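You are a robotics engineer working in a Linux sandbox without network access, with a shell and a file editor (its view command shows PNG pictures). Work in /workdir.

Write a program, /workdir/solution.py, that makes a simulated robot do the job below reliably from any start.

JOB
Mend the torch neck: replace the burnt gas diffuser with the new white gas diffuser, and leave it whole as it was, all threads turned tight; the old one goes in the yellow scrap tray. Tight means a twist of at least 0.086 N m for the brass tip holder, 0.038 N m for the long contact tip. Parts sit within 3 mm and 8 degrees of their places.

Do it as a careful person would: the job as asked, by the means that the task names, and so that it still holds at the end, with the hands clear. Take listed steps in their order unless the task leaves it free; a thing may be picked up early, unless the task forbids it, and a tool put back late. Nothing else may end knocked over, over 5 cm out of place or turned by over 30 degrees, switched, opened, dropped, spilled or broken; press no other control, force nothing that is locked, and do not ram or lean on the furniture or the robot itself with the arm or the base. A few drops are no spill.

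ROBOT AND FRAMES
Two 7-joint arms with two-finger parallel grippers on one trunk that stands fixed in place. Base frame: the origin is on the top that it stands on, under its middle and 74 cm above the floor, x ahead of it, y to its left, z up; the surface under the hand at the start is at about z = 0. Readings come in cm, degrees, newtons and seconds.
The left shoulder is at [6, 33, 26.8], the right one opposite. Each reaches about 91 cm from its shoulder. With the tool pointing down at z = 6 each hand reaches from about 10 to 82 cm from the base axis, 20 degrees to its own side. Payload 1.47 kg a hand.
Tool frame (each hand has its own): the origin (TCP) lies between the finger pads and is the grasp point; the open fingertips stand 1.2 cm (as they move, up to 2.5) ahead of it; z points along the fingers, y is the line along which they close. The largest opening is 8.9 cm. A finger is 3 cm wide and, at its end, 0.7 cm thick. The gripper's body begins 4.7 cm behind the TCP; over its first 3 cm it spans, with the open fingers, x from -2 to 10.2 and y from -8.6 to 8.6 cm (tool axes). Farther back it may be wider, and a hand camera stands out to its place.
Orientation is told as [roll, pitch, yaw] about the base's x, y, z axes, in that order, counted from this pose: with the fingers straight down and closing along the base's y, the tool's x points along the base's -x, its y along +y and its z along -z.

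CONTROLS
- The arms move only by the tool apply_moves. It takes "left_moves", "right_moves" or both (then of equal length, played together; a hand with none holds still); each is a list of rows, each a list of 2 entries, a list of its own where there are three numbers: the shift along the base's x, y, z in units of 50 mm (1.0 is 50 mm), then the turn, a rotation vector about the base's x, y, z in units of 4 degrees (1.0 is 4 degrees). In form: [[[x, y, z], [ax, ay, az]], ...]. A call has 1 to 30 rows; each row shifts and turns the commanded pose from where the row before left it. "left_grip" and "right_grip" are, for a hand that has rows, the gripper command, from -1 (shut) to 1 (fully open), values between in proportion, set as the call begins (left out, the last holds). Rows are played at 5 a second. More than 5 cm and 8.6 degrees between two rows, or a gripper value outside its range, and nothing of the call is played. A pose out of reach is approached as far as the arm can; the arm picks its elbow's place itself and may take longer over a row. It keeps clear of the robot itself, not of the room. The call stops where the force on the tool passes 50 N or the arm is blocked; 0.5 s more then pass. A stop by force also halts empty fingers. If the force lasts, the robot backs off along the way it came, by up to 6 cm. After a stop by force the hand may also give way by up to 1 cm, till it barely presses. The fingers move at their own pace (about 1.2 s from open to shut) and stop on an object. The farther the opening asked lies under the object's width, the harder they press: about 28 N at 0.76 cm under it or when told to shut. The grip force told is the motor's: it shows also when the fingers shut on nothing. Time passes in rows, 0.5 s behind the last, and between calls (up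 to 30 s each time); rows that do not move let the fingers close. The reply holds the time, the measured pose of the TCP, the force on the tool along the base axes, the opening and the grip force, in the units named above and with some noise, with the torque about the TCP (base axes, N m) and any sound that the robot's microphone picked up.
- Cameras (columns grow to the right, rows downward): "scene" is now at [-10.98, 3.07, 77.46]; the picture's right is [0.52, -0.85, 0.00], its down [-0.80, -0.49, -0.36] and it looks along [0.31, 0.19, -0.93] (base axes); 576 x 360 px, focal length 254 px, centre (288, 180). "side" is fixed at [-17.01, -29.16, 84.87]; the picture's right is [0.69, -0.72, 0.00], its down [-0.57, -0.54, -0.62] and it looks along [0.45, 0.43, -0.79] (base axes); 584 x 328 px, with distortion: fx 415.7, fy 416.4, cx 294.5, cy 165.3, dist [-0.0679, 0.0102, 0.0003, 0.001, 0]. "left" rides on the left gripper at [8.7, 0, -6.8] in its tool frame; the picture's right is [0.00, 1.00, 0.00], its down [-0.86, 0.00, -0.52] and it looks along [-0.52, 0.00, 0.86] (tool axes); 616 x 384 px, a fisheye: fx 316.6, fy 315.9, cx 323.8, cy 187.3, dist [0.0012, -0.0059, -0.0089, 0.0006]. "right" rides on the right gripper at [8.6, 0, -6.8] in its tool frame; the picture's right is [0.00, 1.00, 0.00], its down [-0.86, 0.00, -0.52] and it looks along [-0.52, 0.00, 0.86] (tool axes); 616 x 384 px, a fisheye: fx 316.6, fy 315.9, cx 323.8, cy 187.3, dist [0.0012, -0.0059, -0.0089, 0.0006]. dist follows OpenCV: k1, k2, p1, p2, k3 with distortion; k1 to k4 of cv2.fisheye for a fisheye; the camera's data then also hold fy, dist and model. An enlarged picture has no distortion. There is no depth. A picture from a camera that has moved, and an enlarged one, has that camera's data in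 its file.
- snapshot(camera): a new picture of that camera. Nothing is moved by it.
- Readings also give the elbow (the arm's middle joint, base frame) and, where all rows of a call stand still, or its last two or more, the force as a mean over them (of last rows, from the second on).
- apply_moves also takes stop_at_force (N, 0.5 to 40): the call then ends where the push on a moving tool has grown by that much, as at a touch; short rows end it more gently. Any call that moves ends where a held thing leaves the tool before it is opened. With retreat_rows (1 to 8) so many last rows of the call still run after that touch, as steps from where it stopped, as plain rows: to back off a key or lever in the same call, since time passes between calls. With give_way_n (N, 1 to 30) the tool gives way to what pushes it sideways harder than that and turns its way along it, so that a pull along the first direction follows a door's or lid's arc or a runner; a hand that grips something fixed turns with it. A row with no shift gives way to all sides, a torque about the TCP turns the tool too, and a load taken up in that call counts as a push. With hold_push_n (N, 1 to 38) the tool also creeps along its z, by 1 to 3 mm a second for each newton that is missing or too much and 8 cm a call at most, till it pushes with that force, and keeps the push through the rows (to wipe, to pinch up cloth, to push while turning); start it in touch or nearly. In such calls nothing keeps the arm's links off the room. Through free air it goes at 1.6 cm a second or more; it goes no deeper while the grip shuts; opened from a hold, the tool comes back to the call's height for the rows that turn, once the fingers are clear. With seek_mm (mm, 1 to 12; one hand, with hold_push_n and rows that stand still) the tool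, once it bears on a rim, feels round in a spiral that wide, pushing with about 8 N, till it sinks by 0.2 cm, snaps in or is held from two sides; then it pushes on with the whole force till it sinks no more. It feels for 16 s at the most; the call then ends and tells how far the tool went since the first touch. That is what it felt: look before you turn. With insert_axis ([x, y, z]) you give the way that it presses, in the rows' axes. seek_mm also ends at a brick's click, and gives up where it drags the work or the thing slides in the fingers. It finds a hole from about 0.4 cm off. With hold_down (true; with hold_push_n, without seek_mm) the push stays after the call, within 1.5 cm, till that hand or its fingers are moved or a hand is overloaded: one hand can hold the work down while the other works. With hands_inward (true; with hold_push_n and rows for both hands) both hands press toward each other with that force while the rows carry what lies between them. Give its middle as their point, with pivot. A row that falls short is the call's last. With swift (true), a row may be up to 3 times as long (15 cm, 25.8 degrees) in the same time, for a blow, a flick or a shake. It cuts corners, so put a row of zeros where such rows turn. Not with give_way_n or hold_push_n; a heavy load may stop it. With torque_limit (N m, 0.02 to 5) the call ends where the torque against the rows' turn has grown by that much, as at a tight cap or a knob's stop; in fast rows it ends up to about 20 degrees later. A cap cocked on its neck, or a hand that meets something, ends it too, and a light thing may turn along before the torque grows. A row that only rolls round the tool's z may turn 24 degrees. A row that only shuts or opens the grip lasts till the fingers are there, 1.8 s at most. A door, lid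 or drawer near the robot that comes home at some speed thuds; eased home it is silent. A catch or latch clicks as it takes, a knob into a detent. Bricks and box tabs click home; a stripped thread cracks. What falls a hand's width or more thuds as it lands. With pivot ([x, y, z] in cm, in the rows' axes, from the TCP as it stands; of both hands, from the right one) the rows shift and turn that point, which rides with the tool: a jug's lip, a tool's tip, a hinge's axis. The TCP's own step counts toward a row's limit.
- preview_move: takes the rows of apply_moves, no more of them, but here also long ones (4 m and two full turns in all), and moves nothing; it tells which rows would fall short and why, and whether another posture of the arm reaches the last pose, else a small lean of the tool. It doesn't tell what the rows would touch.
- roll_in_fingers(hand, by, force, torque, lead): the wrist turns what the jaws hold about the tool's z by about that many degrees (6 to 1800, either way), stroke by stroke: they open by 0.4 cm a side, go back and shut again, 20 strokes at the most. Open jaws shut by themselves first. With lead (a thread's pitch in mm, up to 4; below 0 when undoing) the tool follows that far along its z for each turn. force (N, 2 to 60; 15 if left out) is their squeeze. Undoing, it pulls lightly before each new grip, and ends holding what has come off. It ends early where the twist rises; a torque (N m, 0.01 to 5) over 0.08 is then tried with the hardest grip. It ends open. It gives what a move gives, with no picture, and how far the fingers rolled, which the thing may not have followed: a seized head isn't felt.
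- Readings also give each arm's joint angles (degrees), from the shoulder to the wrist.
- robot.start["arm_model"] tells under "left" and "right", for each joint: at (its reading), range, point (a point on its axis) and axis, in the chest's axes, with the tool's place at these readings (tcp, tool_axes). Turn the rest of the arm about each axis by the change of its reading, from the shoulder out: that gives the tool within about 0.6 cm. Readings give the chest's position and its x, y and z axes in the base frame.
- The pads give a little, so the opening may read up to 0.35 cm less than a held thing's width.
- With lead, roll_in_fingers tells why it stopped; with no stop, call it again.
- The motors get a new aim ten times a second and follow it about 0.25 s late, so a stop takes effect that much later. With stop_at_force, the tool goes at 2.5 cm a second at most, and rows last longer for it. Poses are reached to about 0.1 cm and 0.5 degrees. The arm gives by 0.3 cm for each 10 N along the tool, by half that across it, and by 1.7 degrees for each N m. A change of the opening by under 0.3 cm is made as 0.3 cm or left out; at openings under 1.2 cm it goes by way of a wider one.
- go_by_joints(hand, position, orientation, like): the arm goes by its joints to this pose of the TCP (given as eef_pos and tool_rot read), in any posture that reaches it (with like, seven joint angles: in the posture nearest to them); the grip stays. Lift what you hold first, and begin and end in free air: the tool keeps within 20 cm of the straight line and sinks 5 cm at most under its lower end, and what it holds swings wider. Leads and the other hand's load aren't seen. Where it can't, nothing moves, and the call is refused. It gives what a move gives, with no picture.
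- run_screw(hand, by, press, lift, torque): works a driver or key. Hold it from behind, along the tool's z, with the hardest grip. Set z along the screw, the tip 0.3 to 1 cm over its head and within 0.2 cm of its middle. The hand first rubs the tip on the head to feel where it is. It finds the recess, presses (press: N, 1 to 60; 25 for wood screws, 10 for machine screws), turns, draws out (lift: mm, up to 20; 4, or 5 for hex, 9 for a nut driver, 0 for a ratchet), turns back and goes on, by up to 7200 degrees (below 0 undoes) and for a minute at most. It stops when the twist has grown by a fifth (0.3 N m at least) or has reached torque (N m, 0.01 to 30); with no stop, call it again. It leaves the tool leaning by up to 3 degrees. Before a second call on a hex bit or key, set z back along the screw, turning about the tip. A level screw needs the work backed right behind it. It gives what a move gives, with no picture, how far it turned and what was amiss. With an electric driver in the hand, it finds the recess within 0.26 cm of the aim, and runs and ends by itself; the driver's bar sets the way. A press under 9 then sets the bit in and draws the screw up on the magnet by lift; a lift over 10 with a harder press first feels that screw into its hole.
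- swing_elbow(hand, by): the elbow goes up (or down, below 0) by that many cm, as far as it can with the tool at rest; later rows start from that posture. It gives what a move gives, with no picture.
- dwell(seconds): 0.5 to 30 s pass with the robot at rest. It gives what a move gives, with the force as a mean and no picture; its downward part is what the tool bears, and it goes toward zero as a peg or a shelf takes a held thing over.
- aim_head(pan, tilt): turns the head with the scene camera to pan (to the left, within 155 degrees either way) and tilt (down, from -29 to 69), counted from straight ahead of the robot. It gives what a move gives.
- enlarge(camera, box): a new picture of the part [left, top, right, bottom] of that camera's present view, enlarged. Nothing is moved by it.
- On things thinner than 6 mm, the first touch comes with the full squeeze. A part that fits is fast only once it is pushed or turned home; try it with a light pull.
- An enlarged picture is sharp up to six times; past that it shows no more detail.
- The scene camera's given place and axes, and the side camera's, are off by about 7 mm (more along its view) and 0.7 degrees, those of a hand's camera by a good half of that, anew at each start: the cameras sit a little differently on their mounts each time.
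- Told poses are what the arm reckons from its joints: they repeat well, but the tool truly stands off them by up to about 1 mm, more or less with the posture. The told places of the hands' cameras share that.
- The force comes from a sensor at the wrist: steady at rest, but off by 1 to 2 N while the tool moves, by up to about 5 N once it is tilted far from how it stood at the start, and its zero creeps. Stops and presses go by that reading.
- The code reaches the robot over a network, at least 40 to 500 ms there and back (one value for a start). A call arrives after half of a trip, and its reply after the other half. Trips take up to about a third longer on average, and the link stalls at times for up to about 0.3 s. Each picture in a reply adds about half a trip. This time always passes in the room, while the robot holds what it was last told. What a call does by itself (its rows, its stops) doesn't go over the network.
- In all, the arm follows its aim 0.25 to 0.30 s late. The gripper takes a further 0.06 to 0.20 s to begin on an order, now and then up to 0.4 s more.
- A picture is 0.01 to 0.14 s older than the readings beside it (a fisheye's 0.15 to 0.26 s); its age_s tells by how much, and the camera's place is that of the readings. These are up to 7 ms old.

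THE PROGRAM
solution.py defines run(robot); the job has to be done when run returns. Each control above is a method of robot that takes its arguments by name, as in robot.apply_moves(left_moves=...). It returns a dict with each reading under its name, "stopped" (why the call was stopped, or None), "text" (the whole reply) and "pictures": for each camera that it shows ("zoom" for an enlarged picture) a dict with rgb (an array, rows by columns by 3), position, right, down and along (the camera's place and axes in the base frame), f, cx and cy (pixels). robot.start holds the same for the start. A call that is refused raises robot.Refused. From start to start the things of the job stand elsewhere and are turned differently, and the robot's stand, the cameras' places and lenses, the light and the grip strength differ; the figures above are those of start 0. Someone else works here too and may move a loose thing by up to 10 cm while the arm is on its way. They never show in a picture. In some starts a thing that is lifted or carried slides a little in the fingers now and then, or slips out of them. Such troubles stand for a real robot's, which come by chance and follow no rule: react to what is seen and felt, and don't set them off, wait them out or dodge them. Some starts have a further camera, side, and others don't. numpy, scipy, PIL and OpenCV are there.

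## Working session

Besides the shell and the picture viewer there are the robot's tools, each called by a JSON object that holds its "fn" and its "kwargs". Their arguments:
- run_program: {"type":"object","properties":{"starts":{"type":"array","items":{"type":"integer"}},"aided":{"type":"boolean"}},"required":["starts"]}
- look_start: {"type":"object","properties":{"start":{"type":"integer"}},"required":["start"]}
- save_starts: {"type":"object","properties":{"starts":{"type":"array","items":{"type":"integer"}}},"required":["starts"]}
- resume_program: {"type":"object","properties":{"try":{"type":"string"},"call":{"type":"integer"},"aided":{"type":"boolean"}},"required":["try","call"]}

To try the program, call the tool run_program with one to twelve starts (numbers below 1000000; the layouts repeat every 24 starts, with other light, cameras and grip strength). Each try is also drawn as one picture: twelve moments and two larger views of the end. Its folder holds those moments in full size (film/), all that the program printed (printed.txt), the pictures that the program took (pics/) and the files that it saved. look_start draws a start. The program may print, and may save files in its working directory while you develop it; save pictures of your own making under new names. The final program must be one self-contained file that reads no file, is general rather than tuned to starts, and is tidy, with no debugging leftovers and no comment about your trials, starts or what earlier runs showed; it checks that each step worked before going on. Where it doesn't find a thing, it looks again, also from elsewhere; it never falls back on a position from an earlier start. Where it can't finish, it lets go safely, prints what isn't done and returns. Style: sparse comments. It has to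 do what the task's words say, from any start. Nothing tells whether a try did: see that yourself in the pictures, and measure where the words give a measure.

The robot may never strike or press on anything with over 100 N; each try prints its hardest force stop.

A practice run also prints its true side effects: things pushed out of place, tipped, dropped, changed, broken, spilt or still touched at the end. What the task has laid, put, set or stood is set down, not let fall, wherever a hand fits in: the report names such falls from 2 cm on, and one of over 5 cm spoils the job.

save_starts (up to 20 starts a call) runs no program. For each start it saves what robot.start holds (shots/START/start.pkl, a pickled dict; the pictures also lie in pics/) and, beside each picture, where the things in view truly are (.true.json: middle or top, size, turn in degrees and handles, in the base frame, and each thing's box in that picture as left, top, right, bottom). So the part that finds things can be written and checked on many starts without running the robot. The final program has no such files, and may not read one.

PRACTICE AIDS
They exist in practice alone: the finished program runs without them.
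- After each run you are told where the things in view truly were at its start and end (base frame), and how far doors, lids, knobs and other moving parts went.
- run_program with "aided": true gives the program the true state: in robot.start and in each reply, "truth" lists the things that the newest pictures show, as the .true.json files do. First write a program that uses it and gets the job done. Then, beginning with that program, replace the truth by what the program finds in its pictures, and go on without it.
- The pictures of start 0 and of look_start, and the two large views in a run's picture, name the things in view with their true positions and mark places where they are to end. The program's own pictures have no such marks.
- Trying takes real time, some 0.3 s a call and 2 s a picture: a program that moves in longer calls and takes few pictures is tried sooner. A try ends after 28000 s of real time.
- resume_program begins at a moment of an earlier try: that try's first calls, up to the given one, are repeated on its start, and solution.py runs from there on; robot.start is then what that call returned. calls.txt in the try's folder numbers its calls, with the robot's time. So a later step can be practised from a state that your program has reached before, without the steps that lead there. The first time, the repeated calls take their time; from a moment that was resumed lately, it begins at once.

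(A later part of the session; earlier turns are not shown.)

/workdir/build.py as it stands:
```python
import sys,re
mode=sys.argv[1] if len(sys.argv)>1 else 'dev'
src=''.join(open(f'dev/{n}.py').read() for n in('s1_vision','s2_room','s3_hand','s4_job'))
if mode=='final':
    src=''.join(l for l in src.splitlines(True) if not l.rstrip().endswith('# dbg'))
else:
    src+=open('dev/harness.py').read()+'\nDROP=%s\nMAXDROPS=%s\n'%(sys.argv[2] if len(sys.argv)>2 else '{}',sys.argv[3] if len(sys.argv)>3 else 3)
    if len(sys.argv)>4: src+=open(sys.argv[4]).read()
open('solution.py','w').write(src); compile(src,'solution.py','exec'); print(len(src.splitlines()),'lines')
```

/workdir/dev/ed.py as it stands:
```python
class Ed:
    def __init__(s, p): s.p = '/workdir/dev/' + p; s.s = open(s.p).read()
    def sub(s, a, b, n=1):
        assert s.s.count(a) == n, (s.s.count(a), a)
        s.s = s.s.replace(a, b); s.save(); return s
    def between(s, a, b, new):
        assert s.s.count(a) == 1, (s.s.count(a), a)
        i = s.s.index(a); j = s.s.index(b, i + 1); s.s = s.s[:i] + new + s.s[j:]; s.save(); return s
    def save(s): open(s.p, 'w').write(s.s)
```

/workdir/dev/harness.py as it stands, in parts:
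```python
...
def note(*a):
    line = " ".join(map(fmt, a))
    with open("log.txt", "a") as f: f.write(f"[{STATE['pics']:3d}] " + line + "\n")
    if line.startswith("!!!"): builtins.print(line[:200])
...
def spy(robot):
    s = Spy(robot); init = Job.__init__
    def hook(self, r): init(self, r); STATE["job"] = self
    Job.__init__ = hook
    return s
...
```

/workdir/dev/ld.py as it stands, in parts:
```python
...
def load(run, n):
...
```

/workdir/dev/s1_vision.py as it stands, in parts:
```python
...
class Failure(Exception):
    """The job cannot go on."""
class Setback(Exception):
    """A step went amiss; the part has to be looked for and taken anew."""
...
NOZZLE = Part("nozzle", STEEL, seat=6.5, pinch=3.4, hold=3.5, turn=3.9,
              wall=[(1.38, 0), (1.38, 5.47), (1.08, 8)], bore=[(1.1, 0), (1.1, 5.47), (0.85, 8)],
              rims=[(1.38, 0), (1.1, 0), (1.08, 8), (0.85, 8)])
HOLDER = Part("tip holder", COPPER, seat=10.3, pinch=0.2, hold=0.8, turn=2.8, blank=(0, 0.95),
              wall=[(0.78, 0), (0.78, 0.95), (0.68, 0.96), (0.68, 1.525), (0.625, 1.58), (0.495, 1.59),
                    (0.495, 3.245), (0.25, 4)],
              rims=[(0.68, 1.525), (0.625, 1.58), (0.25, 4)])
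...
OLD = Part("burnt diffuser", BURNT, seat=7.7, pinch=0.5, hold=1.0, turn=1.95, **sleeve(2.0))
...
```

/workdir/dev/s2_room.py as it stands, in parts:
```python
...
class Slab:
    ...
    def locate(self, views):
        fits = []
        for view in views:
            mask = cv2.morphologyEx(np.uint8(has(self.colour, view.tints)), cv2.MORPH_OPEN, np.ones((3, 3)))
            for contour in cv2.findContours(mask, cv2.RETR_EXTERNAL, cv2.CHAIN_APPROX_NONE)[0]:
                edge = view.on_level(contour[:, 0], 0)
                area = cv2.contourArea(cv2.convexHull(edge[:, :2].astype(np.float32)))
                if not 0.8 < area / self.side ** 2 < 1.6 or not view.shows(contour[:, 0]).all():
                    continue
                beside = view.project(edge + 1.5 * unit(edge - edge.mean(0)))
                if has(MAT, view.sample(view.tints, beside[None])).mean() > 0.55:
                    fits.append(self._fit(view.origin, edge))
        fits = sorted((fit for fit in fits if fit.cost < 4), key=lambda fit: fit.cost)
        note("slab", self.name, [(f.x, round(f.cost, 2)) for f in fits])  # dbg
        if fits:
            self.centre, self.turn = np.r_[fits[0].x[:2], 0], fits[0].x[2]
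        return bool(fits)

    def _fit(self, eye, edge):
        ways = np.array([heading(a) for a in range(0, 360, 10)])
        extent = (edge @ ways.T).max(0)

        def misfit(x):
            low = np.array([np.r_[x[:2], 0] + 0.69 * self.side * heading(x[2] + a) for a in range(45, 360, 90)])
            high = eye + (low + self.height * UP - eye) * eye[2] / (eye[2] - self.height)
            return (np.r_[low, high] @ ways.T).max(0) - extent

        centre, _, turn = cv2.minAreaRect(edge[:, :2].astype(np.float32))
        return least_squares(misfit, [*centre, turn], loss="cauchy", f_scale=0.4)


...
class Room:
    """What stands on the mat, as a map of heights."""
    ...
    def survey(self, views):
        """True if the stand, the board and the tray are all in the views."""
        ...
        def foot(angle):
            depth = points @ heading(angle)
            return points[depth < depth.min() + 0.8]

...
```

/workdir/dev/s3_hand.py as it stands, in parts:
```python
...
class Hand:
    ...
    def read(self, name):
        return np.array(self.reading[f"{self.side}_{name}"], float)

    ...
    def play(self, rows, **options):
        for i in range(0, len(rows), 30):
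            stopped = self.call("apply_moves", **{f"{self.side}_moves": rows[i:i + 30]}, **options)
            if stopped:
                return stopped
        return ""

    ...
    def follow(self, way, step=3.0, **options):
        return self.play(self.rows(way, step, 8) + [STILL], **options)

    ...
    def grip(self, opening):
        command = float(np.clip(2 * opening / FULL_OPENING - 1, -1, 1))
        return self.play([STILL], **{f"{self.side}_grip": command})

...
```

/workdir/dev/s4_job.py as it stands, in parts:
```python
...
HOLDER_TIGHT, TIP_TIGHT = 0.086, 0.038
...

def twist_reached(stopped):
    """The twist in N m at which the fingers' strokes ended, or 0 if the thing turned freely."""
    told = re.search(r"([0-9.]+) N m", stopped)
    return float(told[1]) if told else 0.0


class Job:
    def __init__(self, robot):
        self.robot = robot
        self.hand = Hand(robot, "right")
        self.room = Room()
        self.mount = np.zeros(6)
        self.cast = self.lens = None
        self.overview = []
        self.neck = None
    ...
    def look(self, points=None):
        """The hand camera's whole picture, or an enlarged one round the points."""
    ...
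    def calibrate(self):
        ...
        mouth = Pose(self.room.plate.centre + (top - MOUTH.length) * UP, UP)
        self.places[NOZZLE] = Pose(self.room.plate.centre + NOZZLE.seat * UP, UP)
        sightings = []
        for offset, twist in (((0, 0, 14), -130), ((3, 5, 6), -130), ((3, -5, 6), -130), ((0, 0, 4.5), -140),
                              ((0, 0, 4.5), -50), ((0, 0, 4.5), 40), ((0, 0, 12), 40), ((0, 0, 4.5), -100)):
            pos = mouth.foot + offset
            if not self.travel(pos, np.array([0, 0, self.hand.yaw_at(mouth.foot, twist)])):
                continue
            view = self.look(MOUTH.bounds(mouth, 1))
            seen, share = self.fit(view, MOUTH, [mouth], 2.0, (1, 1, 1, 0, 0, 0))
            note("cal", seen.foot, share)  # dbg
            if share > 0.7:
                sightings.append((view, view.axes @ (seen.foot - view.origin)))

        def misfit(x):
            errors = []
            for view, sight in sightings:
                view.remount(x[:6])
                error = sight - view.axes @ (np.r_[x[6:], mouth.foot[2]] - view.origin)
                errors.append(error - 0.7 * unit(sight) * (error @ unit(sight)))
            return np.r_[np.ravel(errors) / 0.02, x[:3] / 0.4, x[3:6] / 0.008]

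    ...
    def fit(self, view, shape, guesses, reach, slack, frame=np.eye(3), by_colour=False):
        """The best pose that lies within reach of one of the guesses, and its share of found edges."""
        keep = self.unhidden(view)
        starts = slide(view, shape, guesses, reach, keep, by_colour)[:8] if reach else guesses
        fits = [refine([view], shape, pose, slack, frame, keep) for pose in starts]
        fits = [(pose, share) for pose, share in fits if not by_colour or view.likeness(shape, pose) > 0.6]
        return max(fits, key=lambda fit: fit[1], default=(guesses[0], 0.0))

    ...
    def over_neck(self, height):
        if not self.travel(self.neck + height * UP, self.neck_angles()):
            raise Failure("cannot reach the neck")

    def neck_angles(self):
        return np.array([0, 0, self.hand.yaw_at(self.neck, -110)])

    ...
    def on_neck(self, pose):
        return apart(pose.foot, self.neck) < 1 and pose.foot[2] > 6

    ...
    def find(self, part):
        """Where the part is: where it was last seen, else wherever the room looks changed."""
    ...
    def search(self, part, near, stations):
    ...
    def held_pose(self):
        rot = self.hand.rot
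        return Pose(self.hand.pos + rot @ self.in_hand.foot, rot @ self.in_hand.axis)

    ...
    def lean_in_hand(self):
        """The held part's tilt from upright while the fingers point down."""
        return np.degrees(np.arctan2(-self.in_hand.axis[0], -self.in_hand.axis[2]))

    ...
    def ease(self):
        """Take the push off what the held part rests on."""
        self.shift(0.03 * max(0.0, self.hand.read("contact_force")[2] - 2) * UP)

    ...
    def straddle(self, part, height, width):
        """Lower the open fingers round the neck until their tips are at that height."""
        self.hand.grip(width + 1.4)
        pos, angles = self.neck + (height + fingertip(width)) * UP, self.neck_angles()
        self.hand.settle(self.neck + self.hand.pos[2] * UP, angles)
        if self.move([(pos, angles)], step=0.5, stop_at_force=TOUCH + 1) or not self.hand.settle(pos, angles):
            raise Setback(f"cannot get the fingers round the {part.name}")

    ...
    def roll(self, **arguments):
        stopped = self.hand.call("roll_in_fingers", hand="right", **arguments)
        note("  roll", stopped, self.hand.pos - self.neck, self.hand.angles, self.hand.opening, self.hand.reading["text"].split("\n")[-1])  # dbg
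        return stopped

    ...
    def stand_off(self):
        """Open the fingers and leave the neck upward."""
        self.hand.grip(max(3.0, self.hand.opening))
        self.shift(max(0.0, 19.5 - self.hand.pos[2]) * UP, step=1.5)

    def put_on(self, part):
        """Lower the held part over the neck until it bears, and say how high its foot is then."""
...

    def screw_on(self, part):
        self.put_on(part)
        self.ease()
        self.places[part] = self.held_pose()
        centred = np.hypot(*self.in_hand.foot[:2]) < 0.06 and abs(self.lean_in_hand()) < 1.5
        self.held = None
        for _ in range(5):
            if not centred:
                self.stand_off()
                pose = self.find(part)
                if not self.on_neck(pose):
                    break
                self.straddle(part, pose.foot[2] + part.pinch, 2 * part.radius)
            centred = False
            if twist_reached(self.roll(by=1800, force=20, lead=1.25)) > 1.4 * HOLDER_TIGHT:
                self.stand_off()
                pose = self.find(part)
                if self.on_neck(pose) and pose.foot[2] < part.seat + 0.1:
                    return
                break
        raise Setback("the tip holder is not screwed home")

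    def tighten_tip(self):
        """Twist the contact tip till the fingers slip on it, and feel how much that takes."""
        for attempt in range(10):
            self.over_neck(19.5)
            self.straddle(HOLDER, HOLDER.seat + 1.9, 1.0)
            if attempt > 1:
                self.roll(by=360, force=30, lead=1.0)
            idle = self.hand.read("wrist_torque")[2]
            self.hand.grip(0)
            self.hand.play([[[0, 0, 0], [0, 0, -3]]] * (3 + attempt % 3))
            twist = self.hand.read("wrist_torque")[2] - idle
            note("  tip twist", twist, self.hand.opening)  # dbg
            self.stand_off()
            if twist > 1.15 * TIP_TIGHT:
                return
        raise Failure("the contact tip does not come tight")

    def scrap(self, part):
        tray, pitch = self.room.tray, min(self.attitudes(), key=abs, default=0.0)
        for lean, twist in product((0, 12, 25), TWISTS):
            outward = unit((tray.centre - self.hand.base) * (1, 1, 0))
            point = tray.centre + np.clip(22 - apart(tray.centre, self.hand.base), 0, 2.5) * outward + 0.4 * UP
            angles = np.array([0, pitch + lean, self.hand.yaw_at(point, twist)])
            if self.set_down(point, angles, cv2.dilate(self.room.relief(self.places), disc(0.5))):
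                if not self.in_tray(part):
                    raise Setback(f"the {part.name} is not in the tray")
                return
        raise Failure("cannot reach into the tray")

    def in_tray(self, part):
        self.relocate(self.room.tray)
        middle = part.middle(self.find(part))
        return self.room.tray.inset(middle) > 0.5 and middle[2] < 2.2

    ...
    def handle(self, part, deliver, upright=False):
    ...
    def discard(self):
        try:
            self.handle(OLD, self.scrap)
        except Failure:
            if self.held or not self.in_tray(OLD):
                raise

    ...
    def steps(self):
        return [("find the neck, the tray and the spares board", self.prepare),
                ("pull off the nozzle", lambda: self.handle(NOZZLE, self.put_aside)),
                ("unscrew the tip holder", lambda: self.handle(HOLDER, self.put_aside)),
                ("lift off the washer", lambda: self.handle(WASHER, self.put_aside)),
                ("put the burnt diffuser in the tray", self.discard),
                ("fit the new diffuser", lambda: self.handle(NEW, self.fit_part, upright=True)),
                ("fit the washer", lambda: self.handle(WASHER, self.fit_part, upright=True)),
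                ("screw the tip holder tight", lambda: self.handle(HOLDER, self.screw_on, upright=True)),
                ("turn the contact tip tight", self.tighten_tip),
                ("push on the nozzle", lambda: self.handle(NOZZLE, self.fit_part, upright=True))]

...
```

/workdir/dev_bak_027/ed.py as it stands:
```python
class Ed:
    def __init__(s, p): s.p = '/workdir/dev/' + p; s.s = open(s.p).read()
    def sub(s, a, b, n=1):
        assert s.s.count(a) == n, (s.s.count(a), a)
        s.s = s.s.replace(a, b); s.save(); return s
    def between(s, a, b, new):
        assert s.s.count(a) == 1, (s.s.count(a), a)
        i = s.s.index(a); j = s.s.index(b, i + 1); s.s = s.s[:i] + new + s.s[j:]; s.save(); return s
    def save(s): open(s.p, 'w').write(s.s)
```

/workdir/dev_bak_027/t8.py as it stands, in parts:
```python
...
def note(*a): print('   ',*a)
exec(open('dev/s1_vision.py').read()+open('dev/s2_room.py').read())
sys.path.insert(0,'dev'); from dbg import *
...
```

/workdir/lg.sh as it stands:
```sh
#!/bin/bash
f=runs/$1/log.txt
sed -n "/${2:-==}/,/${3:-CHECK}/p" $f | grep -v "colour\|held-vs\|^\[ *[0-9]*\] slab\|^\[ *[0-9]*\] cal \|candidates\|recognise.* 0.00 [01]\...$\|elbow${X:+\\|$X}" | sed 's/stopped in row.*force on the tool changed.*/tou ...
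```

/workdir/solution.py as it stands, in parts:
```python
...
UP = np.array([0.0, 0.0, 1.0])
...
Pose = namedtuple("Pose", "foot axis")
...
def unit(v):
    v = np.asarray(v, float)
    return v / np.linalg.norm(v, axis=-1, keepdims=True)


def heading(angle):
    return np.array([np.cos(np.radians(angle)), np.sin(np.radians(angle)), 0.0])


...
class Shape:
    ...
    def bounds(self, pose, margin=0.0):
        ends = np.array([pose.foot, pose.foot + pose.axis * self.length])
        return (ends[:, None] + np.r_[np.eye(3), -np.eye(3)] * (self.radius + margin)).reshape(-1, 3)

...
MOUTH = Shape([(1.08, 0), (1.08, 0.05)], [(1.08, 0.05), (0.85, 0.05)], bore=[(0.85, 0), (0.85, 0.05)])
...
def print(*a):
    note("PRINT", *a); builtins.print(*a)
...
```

View /workdir/v/a.png

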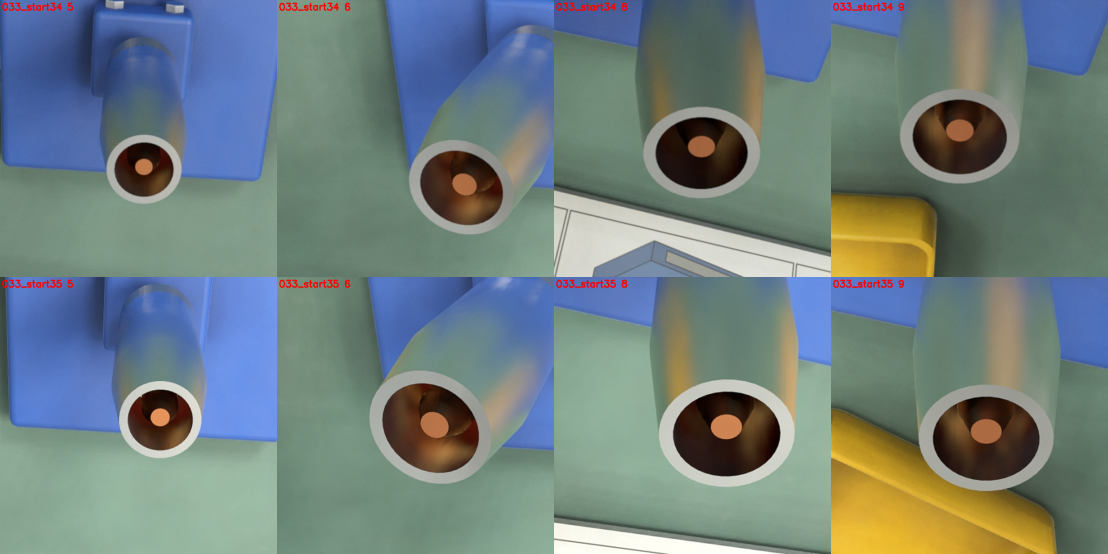

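```bash
cd /workdir && grep -h "\] mount" runs/*/log.txt | sed 's/.*mount//' | sort -u | awk '!s[substr($0,1,14)]++' | cut -c1-90 | head -50; grep -h "slab" runs/033*/log.txt | grep "^\[  4\]" | sed 's/(array(\[[^]]*\]), np.float64//g' | paste - - - | cut -c1-200
```

```text
 [ 0.055  0.26  -0.575 -0.006  0.004  0.002 24.524 -6.883] 1.44
 [ 0.081 -0.137  0.788  0.002  0.005  0.003 24.67  -2.06 ] 1.97
 [ 0.116 -0.104  0.439 -0.009  0.002  0.    24.398  7.974] 1.17
 [ 0.155  0.035  0.023  0.005  0.004  0.005 24.606 -2.024] 0.83
 [ 0.171  0.222 -0.546 -0.005 -0.001  0.009 24.534 -2.112] 1.37
 [ 0.177  0.333  0.002 -0.    -0.004 -0.003 24.38   8.015] 0.87
 [ 0.187 -0.215 -0.664  0.002  0.005 -0.002 19.458  7.973] 1.66
 [ 0.216  0.216 -0.541 -0.005  0.     0.001 24.603 -1.93 ] 1.35
 [ 0.221  0.213 -0.534 -0.005  0.001  0.003 24.59  -1.932] 1.34
 [ 0.227  0.22  -0.535 -0.006  0.001  0.001 24.595 -1.925] 1.34
 [ 0.245  0.46   0.216  0.001  0.002  0.007 24.398  8.12 ] 1.18
 [ 0.345  0.176 -0.536 -0.002 -0.005  0.001 24.573  8.   ] 1.34
 [ 0.379  0.231  0.383 -0.003 -0.001  0.002 24.546 -1.884] 1.41
 [ 0.453  0.002  0.128 -0.003  0.006  0.004 24.529 -2.074] 1.13
 [-0.02   0.099 -0.012 -0.001  0.003  0.003 24.656 -1.902] 1.25
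 [-0.052 -0.369  0.123 -0.003  0.002 -0.004 24.579  2.975] 1.07
 [-0.052 -0.39   0.13  -0.001  0.002 -0.003 24.585  2.981] 1.25
 [-0.067  0.002 -0.653 -0.003  0.002  0.002 24.434 -6.958] 1.63
 [-0.077  0.123 -0.28  -0.007 -0.002  0.003 24.511  8.11 ] 1.18
 [-0.079  0.552  0.019  0.004  0.005 -0.004 24.485 -2.053] 1.38
 [-0.08   0.138 -0.522  0.011  0.001  0.006 24.445  8.072] 1.37
 [-0.082  0.128 -0.523  0.011  0.     0.004 24.436  8.077] 1.34
 [-0.086 -0.373  0.133 -0.002 -0.    -0.001 24.592  2.983] 1.54
 [-0.09   0.22  -0.547 -0.008 -0.003  0.008 24.592 -1.935] 1.37
 [-0.11   0.149 -0.287 -0.009 -0.004  0.003 24.517  8.108] 1.93
 [-0.127  0.522  0.019  0.005  0.002 -0.002 24.479 -2.048] 1.31
 [-0.185  0.157 -0.399  0.001  0.003 -0.006 24.402 -7.036] 1.00
 [-0.226  0.037  0.154  0.006 -0.003 -0.003 24.359 -7.023] 1.30
 [-0.23   0.077  0.456  0.003 -0.008 -0.001 19.382  7.989] 1.68
 [-0.234  0.083  0.454  0.002 -0.008 -0.001 19.374  7.986] 1.14
 [-0.256  0.479  0.683  0.002 -0.     0.01  24.622 -2.113] 1.71
 [-0.289  0.256 -0.722  0.    -0.001 -0.001 24.557 -2.061] 1.80
 [-0.353 -0.184 -0.847  0.01  -0.006  0.002 24.559 -1.917] 2.12
[  4] slab blue stand [(0.09)), (1.4))]	[  4] slab spares board [(0.27)), (0.71))]	[  4] slab yellow tray [(1.1)), (1.52)), (2.12))]
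[  4] slab blue stand [(0.09)), (1.29))]	[  4] slab spares board [(0.1)), (0.69))]	[  4] slab yellow tray [(1.44)), (2.07)), (2.17))]
[  4] slab blue stand [(0.13)), (0.21)), (0.9))]	[  4] slab spares board [(0.31)), (1.9))]	[  4] slab yellow tray [(1.9)), (1.99)), (2.74))]
[  4] slab blue stand [(0.14)), (1.37))]	[  4] slab spares board [(0.09)), (0.32))]	[  4] slab yellow tray [(1.01)), (1.44)), (1.83))]
[  4] slab blue stand [(0.08)), (0.14))]	[  4] slab spares board [(0.02)), (0.12))]	[  4] slab yellow tray [(1.18)), (1.39)), (2.2))]
[  4] slab blue stand [(0.3)), (0.37)), (0.72))]	[  4] slab spares board [(0.5)), (1.11))]	[  4] slab yellow tray [(2.06)), (2.74)), (3.17))]
[  4] slab blue stand [(1.26)), (1.43)), (1.62))]	[  4] slab spares board [(1.53)), (2.19))]	[  4] slab yellow tray [(3.09)), (3.54)), (3.92))]
[  4] slab blue stand [(0.38)), (0.68)), (0.8))]	[  4] slab spares board [(0.29)), (0.42))]	[  4] slab yellow tray [(0.41)), (0.75)), (1.54))]
```

```bash
cd /workdir && python3 - <<'E'
import sys; sys.path.insert(0,'dev')
from ed import Ed
r=Ed('s2_room.py')
r.sub('''            low = np.array([np.r_[x[:2], 0] + 0.69 * self.side * heading(x[2] + a) for a in range(45, 360, 90)])
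''','''            low = np.array([np.r_[x[:2], 0] + x[3] * self.side * heading(x[2] + a) for a in range(45, 360, 90)])
''')
r.sub('''            return (np.r_[low, high] @ ways.T).max(0) - extent
''','''            return np.r_[(np.r_[low, high] @ ways.T).max(0) - extent, 10 * (x[3] - 0.68)]
''')
r.sub('''[*centre, turn], loss''','''[*centre, turn, 0.68], loss''')
r.sub("if fit.cost < 4)","if fit.cost < 4 and 0.6 < fit.x[3] < 0.76)")
r.sub("if not 0.8 < area","if not 0.75 < area")
j=Ed('s4_job.py')
j.sub('''            seen, share = self.fit(view, MOUTH, [mouth], 2.0, (1, 1, 1, 0, 0, 0))
''','''            guesses = [Pose(mouth.foot + nearer * unit(view.origin - mouth.foot), UP) for nearer in np.arange(-3, 3, 0.4)]
            seen, share = self.fit(view, MOUTH, guesses, 2.5, (1, 1, 1, 0, 0, 0))
''')
j.sub("x[:3] / 0.4, x[3:6]","x[:3] / (0.3, 0.3, 0.7), x[3:6]")
j.sub("view = self.look(MOUTH.bounds(mouth, 1))","view = self.look(MOUTH.bounds(mouth, 1.5))")
E
python3 build.py && cat > dev/t12.py <<'E'
from ld import *
from solution import *
for run in sys.argv[1:]:
    R=S.Room(); vs=[load(run,n)[0] for n in(1,2,3,4)]
    out=[]; S.note=lambda *a: out.append([(f[0][[0,1,3]].round(2).tolist(),float(f[1])) for f in a[2]][:2]) if a[0]=='slab' else None
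    ok=R.survey(vs); print(run,ok,*out)
    mouth=Pose(R.plate.centre+14.45*UP,UP); res=[]
    for n in range(5,13):
        view,j,m=load(run,n)
        guesses = [Pose(mouth.foot + nearer * unit(view.origin - mouth.foot), UP) for nearer in np.arange(-3, 3, 0.4)]
        seen,share=j.fit(view,MOUTH,guesses,2.5,(1,1,1,0,0,0)); res.append(f'{seen.foot[2]:.2f}/{share:.2f}')
    print('    ',*res)
E
python3 dev/t12.py 033_start34 033_start35 033_start24 033_start28 033_start33 031_start25
```

```text
1596 lines
033_start34 True [([24.55, -7.39, 0.66], 0.1), ([24.79, -6.58, 0.66], 0.13)] [([25.76, 7.55, 0.66], 0.06), ([25.53, 6.41, 0.65], 0.33)] [([22.51, -28.83, 0.62], 0.34), ([22.55, -28.04, 0.64], 0.35)]
     13.02/1.00 13.06/0.97 13.01/1.00 13.02/1.00 13.08/0.98 13.04/0.92 13.04/1.00 13.03/1.00
033_start35 True [([24.69, -6.5, 0.71], 0.12), ([24.69, -7.04, 0.7], 0.12)] [([28.63, 8.27, 0.7], 0.05), ([28.7, 8.77, 0.7], 0.07)] [([24.51, -24.5, 0.67], 0.26), ([24.53, -24.31, 0.68], 0.26)]
     15.29/1.00 15.31/1.00 15.33/1.00 15.29/1.00 15.29/1.00 15.27/0.98 15.29/1.00 15.29/1.00
033_start24 True [([24.09, 7.5, 0.69], 0.09), ([23.94, 7.54, 0.68], 1.29)] [([28.58, 25.72, 0.68], 0.06), ([28.53, 25.69, 0.67], 0.15)] [([23.31, -8.35, 0.67], 0.23), ([23.4, -8.42, 0.66], 0.3)]
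     14.28/1.00 14.30/0.96 14.24/1.00 14.25/1.00 14.29/1.00 14.28/0.94 14.31/1.00 14.27/1.00
033_start28 True [([24.71, -2.14, 0.68], 0.07), ([24.62, -1.94, 0.68], 0.08)] [([26.39, 14.45, 0.68], 0.07), ([26.34, 14.03, 0.66], 0.97)] [([25.42, -19.94, 0.65], 0.22), ([25.56, -20.28, 0.65], 0.31)]
     13.94/1.00 13.90/0.98 13.96/1.00 13.94/1.00 13.96/1.00 13.93/0.96 13.91/1.00 13.95/1.00
033_start33 True [([24.23, -2.01, 0.68], 0.07), ([24.27, -1.77, 0.68], 0.11)] [([23.41, 15.87, 0.67], 0.05), ([23.41, 15.48, 0.67], 0.12)] [([25.18, -19.34, 0.65], 0.33), ([24.9, -19.01, 0.64], 0.45)]
     13.72/1.00 13.78/1.00 13.71/1.00 13.70/1.00 13.72/1.00 13.69/0.94 13.66/1.00 13.71/1.00
031_start25 True [([23.7, -2.02, 0.69], 0.06), ([23.66, -1.8, 0.69], 0.1)] [([27.57, 15.24, 0.68], 0.05), ([27.48, 15.31, 0.67], 0.89)] [([25.49, -17.13, 0.66], 0.37), ([25.19, -17.5, 0.65], 0.39)]
     14.18/1.00 14.16/0.98 14.16/1.00 14.10/1.00 14.15/1.00 14.16/0.94 14.17/1.00 14.13/1.00
```

```bash
cd /workdir && sed -i 's/0.6 < fit.x\[3\] < 0.76/0.57 < fit.x[3] < 0.79/' dev/s2_room.py && W=150 ./lg.sh 033_start32 "== put the burnt" "== fit the new"; grep "==" runs/033_start32/log.txt; grep -h "FLIP" runs/033*/log.txt | cut -c1-330
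```

```text
[32] == put the burnt diffuser in the tray 380.10
[33] on neck burnt diffuser [-0.001 -0.024 0.01] [-0.003 0.002 1.] 0.74 1.00
[33] found burnt diffuser [24.5, -2.0, 8.7] [0.1 -0.05 0.01] tilt 0 0
[33] closed burnt diffuser 1.92 [0.6 0.3 0.1]
[34] held burnt diffuser [-0.078 0.022 -0.028] [0.004 0. -1.] 0.22 | [0.026 0.085 -0.231] [0.009 -0.001 -1.] 0.85
[34] set down burnt diffuser [0.102 0.082 0.018] [0.6 0.4 0.3]
[36] inspect burnt diffuser [23.721 -19.767 0.4] 0.00 0.00
[36] recognise burnt diffuser [23.721 -19.767 1.4] [22.29 -16.95 0.44]^[-0. 0. 1.] 0.91 1.00
[37] recognise burnt diffuser [22.287 -16.942 1.438] [22.22 -16.97 0.47]^[-0. 0. 1.] 0.95 1.00
[37] two views burnt diffuser [22.29 -17.05 0.37]^[-0.01 0.01 1.] 0.86
[37] found burnt diffuser [22.2, -17.0, 1.4] [0.08 -0.03 -0.03] tilt 0 0
[37] == fit the new diffuser 433.50
[  0] == find the neck, the tray and the spares board 0.00
[ 12] == pull off the nozzle 53.90
[ 20] == unscrew the tip holder 133.80
[ 24] == lift off the washer 293.70
[ 32] == put the burnt diffuser in the tray 380.10
[ 37] == fit the new diffuser 433.50
[ 43] == fit the washer 482.90
[ 49] == screw the tip holder tight 527.90
[ 58] == turn the contact tip tight 930.20
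[ 58] == push on the nozzle 952.30
```

```bash
cd /workdir && W=230 ./lg.sh 033_start32 "== screw the tip" "== push on"; grep -h "roll " runs/033*/log.txt | cut -c1-150 | head -40
```

```text
[49] == screw the tip holder tight 527.90
[50] inspect tip holder [51.386 -31.012 0.004] 0.97 1.00
[50] found tip holder [51.3, -31.0, 0.8] [0.09 -0.01 0.] tilt 0 0
[50] grasp [0. 0. -87.492] 2.96 [0. 0. 0.743]
[51] confirm tip holder [-0.05 -0.034 0.001] 0.98 1.00
[52] confirm tip holder [0.004 -0.031 0.009] 0.97 1.00
[52] closed tip holder 1.51 [0.8 0. 0.1]
[53] held tip holder [-0.015 -0.019 0.003] [0.011 0.002 -1.] 0.97 | [-0.017 -0.019 -0.001] [0.013 0.002 -1.] 0.97
[54] neck [-0.002 -0.01 0.007] 0.93
[54] lowered tip holder -0.04 [0.9 0.1 0.5] touch
[54] roll [0.02 0.089 13.] [-0.4 -0.2 -143.3] 2.44 strokes: 9
[55] on neck tip holder [0.004 0.01 0.005] [-0.002 0.003 1.] 0.94 1.00
[55] found tip holder [24.5, -2.0, 11.1] [0.08 -0.05 0.] tilt 0 0
[55] roll [-0.06 0.039 12.94] [0. -0.2 -256.9] 2.44 strokes: 9
[56] on neck tip holder [0.013 0.019 0.013] [-0.002 0.002 1.] 0.96 1.00
[56] found tip holder [24.5, -2.0, 11.1] [0.09 -0.04 0.01] tilt 0 0
[56] roll [-0.08 0.059 12.79] [0. 0.4 -176.7] 2.44 strokes: 10
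[57] on neck tip holder [0.018 0.024 0.024] [-0.002 0.002 1.] 0.94 1.00
[57] found tip holder [24.5, -2.0, 11.1] [0.1 -0.03 0.02] tilt 0 0
[57] roll it turns too hard, or the strokes slip, at about 0.19 N m [0.03 0.049 12.93] [0. 0.1 -189.1] 2.44 stopped: it turns too hard, or the strokes slip, at about 0.19 N m
[58] on neck tip holder [0.012 0.006 0.] [-0.002 0.002 1.] 0.96 1.00
[58] found tip holder [24.5, -2.0, 11.1] [0.09 -0.05 0.] tilt 0 0
[58] == turn the contact tip tight 930.20
[58] tip twist 0.09 0.99
[58] == push on the nozzle 952.30
[ 16]   roll  [ 0.07  -0.065 13.32 ] [ 0.5  0.2 35.7] 2.43 strokes: 6
[ 17]   roll it has come off its thread and is still held [ 0.08  -0.045 13.96 ] [ 0.   0.  45.9] 1.52 stopped: it has come off its thread and is stil
[ 81]   roll  [ 0.195 -0.054 13.12 ] [  -0.6    0.3 -115.1] 2.43 strokes: 9
[ 82]   roll it turns too hard, or the strokes slip, at about 0.22 N m [ 0.165 -0.004 13.01 ] [  0.   -0.2 -89.8] 2.43 stopped: it turns too hard, or 
[ 16]   roll  [-0.037 -0.138 13.37 ] [ 0.8  0.6 35. ] 2.44 strokes: 6
[ 17]   roll it has come off its thread and is still held [-0.007 -0.138 13.83 ] [-0.1 -0.1 45.6] 1.51 stopped: it has come off its thread and is stil
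[ 73]   roll it turns too hard, or the strokes slip, at about 0.23 N m [-0.005 -0.076 13.   ] [  -0.1   -0.3 -114.8] 2.44 stopped: it turns too hard, 
[ 16]   roll  [-0.062 -0.115 13.38 ] [ 0.3  0.9 39.6] 2.44 strokes: 6
[ 17]   roll it has come off its thread and is still held [-0.072 -0.105 13.91 ] [-0.4  0.4 38.5] 1.55 stopped: it has come off its thread and is stil
[ 54]   roll it turns too hard, or the strokes slip, at about 0.23 N m [-0.02  -0.026 13.22 ] [   0.6    0.8 -161.5] 2.44 stopped: it turns too hard, 
[ 16]   roll  [ 0.012 -0.12  13.34 ] [-0.6  0.1 35.5] 2.45 strokes: 6
[ 17]   roll it has come off its thread and is still held [ 0.062 -0.18  13.93 ] [-0.3  0.4 45.9] 1.51 stopped: it has come off its thread and is stil
[ 62]   roll  [ 0.098 -0.068 12.96 ] [   0.4   -0.4 -264.4] 2.45 strokes: 7
[ 63]   roll it turns too hard, or the strokes slip, at about 0.25 N m [ 0.028 -0.118 12.92 ] [-0.4 -0.1 14.7] 2.45 stopped: it turns too hard, or the
[ 21]   roll  [-0.136 -0.046 13.33 ] [-0.5  0.2 78.6] 2.44 strokes: 6
[ 22]   roll it has come off its thread and is still held [-0.006 -0.016 13.92 ] [ 0.4  0.1 78.8] 1.51 stopped: it has come off its thread and is stil
[ 54]   roll  [ 0.02   0.089 13.   ] [  -0.4   -0.2 -143.3] 2.44 strokes: 9
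[ 55]   roll  [-0.06   0.039 12.94 ] [   0.    -0.2 -256.9] 2.44 strokes: 9
[ 56]   roll  [-0.08   0.059 12.79 ] [   0.     0.4 -176.7] 2.44 strokes: 10
[ 57]   roll it turns too hard, or the strokes slip, at about 0.19 N m [ 0.03   0.049 12.93 ] [   0.     0.1 -189.1] 2.44 stopped: it turns too hard, 
[ 16]   roll  [-0.009 -0.073 13.34 ] [-0.1  0.  39.5] 2.43 strokes: 6
[ 17]   roll it has come off its thread and is still held [ 0.021 -0.083 13.88 ] [-0.1 -0.2 39. ] 1.57 stopped: it has come off its thread and is stil
[ 66]   roll it turns too hard, or the strokes slip, at about 0.23 N m [-0.029 -0.07  13.   ] [   0.6    0.2 -130.4] 2.35 stopped: it turns too hard, 
```

```bash
cd /workdir && python3 - <<'E'
import sys; sys.path.insert(0,'dev')
from ed import Ed
j=Ed('s4_job.py')
j.between('''    def screw_on(self, part):''','''    def scrap(self, part):''','''    def screw_on(self, part):
        self.put_on(part)
        self.ease()
        pose = self.places[part] = self.held_pose()
        centred = np.hypot(*self.in_hand.foot[:2]) < 0.06 and abs(self.lean_in_hand()) < 1.5
        self.held, twist = None, 0.0
        for attempt in range(8):
            home = False
            if attempt or not centred:
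                self.stand_off()
                pose = self.find(part)
                home = self.on_neck(pose) and pose.foot[2] < part.seat + 0.1
                if twist > 1.4 * HOLDER_TIGHT and home:
                    return
                if twist > 1.4 * HOLDER_TIGHT or not self.on_neck(pose):
                    break
                self.straddle(part, pose.foot[2] + part.pinch, 2 * part.radius)
            if home and attempt % 2:
                twist = self.wring(72, torque_limit=2 * HOLDER_TIGHT)
            else:
                twist = twist_reached(self.roll(by=1800, force=20, lead=1.25))
        raise Setback("the tip holder is not screwed home")

    def wring(self, by, **options):
        """Shut the fingers, turn them clockwise and give the twist that this takes."""
        idle = self.hand.read("wrist_torque")[2]
        self.hand.grip(0)
        self.hand.play([[[0, 0, 0], [0, 0, -1]]] * (by // 4), **options)
        note("  wring", self.hand.read("wrist_torque")[2] - idle, self.hand.opening, self.hand.angles, self.hand.reading["stopped"])  # dbg
        return self.hand.read("wrist_torque")[2] - idle

    def tighten_tip(self):
        """Twist the contact tip till the fingers slip on it, and feel how much that takes."""
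        for attempt in range(10):
            self.over_neck(19.5)
            self.straddle(HOLDER, HOLDER.seat + 1.9, 1.0)
            if attempt > 1:
                self.roll(by=360, force=30, lead=1.0)
            twist = self.wring(36 + 12 * (attempt % 3))
            self.stand_off()
            if twist > 1.15 * TIP_TIGHT:
                return
        raise Failure("the contact tip does not come tight")

''')
E
grep -n "roll_in" runs/033_start32/calls.txt; grep mount runs/033_start32/log.txt
cat > dev/x5.py <<'E'

def run(robot):
    robot = spy(robot); job = Job(robot); job.neck = np.array([24.58, -2.05, 0])
    job.stand_off()
    for k in range(4):
        job.hand.follow([(job.hand.pos, job.neck_angles())])
        job.straddle(HOLDER, HOLDER.seat + HOLDER.pinch, 2 * HOLDER.radius)
        builtins.print(job.wring(72, torque_limit=2 * HOLDER_TIGHT), job.hand.opening, job.hand.angles, job.hand.reading["stopped"]); job.stand_off()
    for k in range(3):
        job.hand.follow([(job.hand.pos, job.neck_angles())])
        job.straddle(HOLDER, HOLDER.seat + 1.9, 1.0)
        builtins.print(job.wring(36 + 12 * k), job.hand.opening, job.hand.angles, job.hand.reading["stopped"]); job.stand_off()
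E
python3 build.py dev "{}" 0 dev/x5.py
```

```text
96:96 217.9 s roll_in_fingers
112:112 274.0 s roll_in_fingers
304:304 655.1 s roll_in_fingers
320:320 756.0 s roll_in_fingers
337:337 855.0 s roll_in_fingers
353:353 920.6 s roll_in_fingers
[ 12] mount [ 0.155  0.035  0.023  0.005  0.004  0.005 24.606 -2.024] 0.83
1613 lines
```

{"fn": "resume_program", "kwargs": {"try": "033_start32", "call": 304, "aided": true}}

```text
start 32: the program ran to its end; ended at 822 s after 103 calls; force stops 0; side effects: none; picture: runs/034_start32/film.png
truly, at the start (base frame, cm): white gas diffuser middle [27.2, 12.8, 1.9], turned -82.0 degrees; long contact tip middle [24.5, -2.0, 12.9], turned -90.0 degrees; push-on nozzle middle [24.5, -2.0, 10.5], turned -90.0 degrees; scrap tray top [23.1, -20.0, 0.4], turned -110.0 degrees; leaflet middle [46.5, 3.0, 12.8], turned -92.0 degrees; yellow scrap tray middle [23.1, -20.0, 1.4], turned -110.0 degrees; torch neck stand middle [24.5, -2.0, 5.6], turned -90.0 degrees; spares board middle [27.2, 12.8, 0.9], turned -82.0 degrees
truly, at the end (base frame, cm): white gas diffuser middle [24.5, -2.1, 8.7], turned -70.0 degrees; red insulating washer middle [24.6, -2.0, 10.0], turned -165.0 degrees; brass tip holder middle [24.5, -2.0, 11.1], turned -12.0 degrees; long contact tip middle [24.5, -2.0, 12.9], turned -12.0 degrees; push-on nozzle middle [37.9, -30.7, 4.0], turned -163.0 degrees; burnt gas diffuser middle [22.2, -17.0, 1.4], turned -129.0 degrees; scrap tray top [23.1, -20.0, 0.4], turned -110.0 degrees; torch neck stand middle [24.5, -2.0, 5.6], turned -90.0 degrees; spares board middle [27.2, 12.8, 0.9], turned -82.0 degrees; leaflet middle [46.5, 3.0, 12.8], turned -92.0 degrees; yellow scrap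 tray middle [23.1, -20.0, 1.4], turned -110.0 degrees; blanket weight middle [32.3, 68.5, 2.3], turned -90.0 degrees; blanket weight middle [25.1, 69.3, 2.3], turned -90.0 degrees; blanket weight middle [17.8, 68.5, 2.3], turned -90.0 degrees; weight rack middle [21.5, 77.5, 0.9], turned -90.0 degrees; orange spatter blanket middle [24.5, 48.9, 2.3], its own corners [[22.6, 50.0, 0.1], [19.7, 35.6, 2.7], [24.0, 47.9, 6.7], [31.9, 64.5, 0.6]], 24% lying open
-0.07 1.51 [  0.1  -0.1 -27.2] stopped in row 6 (right hand): the torque grew by the amount asked; the commanded pose is now the measured one
-0.12 1.51 [ -0.2   0.3 -26.4] stopped in row 6 (right hand): the torque grew by the amount asked; the commanded pose is now the measured one
-0.04 1.51 [  0.1  -0.3 -26.5] stopped in row 5 (right hand): the torque grew by the amount asked; the commanded pose is now the measured one
-0.08 1.51 [  0.    0.4 -28.5] stopped in row 5 (right hand): the torque grew by the amount asked; the commanded pose is now the measured one
0.08 0.99 [  0.1   0.2 -47.1] None
0.07 0.99 [ -0.1   0.  -58.6] None
0.060000000000000005 0.99 [ -0.1   0.  -71.1] None
```

```bash
cd /workdir && python3 - <<'E'
import sys; sys.path.insert(0,'dev')
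from ed import Ed
j=Ed('s4_job.py')
j.between('''    def screw_on(self, part):''','''    def scrap(self, part):''','''    def screw_on(self, part):
        self.put_on(part)
        self.ease()
        self.places[part] = self.held_pose()
        centred = np.hypot(*self.in_hand.foot[:2]) < 0.06 and abs(self.lean_in_hand()) < 1.5
        self.held = None
        tight = centred and self.run_down()
        for attempt in range(8):
            self.stand_off()
            pose = self.find(part)
            home = self.on_neck(pose) and pose.foot[2] < part.seat + 0.1
            if tight and home:
                return
            if tight or not self.on_neck(pose):
                break
            self.straddle(part, pose.foot[2] + part.pinch, 2 * part.radius)
            if home and attempt % 2 == 0:
                tight = "torque grew" in self.wring(72, torque_limit=2 * HOLDER_TIGHT)
            else:
                tight = self.run_down()
        self.stand_off()
        raise Setback("the tip holder is not screwed home")

    def run_down(self):
        """Screw the tip holder on; true if the strokes ended at a good deal more than the twist asked for."""
        told = re.search(r"([0-9.]+) N m", self.roll(by=1800, force=20, lead=1.25))
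        return bool(told) and float(told[1]) > 1.4 * HOLDER_TIGHT

    def wring(self, by, **options):
        """Shut the fingers and turn them clockwise."""
        self.hand.grip(0)
        return self.hand.play([[[0, 0, 0], [0, 0, -1]]] * (by // 4), **options)

    def tighten_tip(self):
        """Twist the contact tip till the fingers slip on it, and feel how much that takes."""
        for attempt in range(10):
            self.over_neck(19.5)
            self.straddle(HOLDER, HOLDER.seat + 1.9, 1.0)
            if attempt > 1:
                self.roll(by=360, force=30, lead=1.0)
            idle = self.hand.read("wrist_torque")[2]
            self.wring(36 + 12 * (attempt % 3))
            twist = self.hand.read("wrist_torque")[2] - idle
            note("  tip twist", twist, self.hand.opening)  # dbg
            self.stand_off()
            if twist > 1.15 * TIP_TIGHT:
                return
        raise Failure("the contact tip does not come tight")

''')
j.between('''def twist_reached(stopped):''','''class Job:''','')
j.sub('''                ("push on the nozzle", lambda: self.handle(NOZZLE, self.fit_part, upright=True))]''','''                ("push on the nozzle", lambda: self.handle(NOZZLE, self.fit_part, upright=True)),
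                ("see that the burnt diffuser is still in the tray", lambda: self.in_tray(OLD) or self.discard())]''')
E
python3 build.py dev "{'nozzle':0.3,'tip holder':0.3,'washer':0.2,'new diffuser':0.5,'burnt diffuser':0.3}" 2; grep -h "tip twist" runs/0[23]*/log.txt | awk '{print $(NF-1)}' | sort | uniq -c | tr '\n' ';'
```

```text
1601 lines
      2 0.04;      2 0.05;      5 0.06;      4 0.07;      2 0.09;
```

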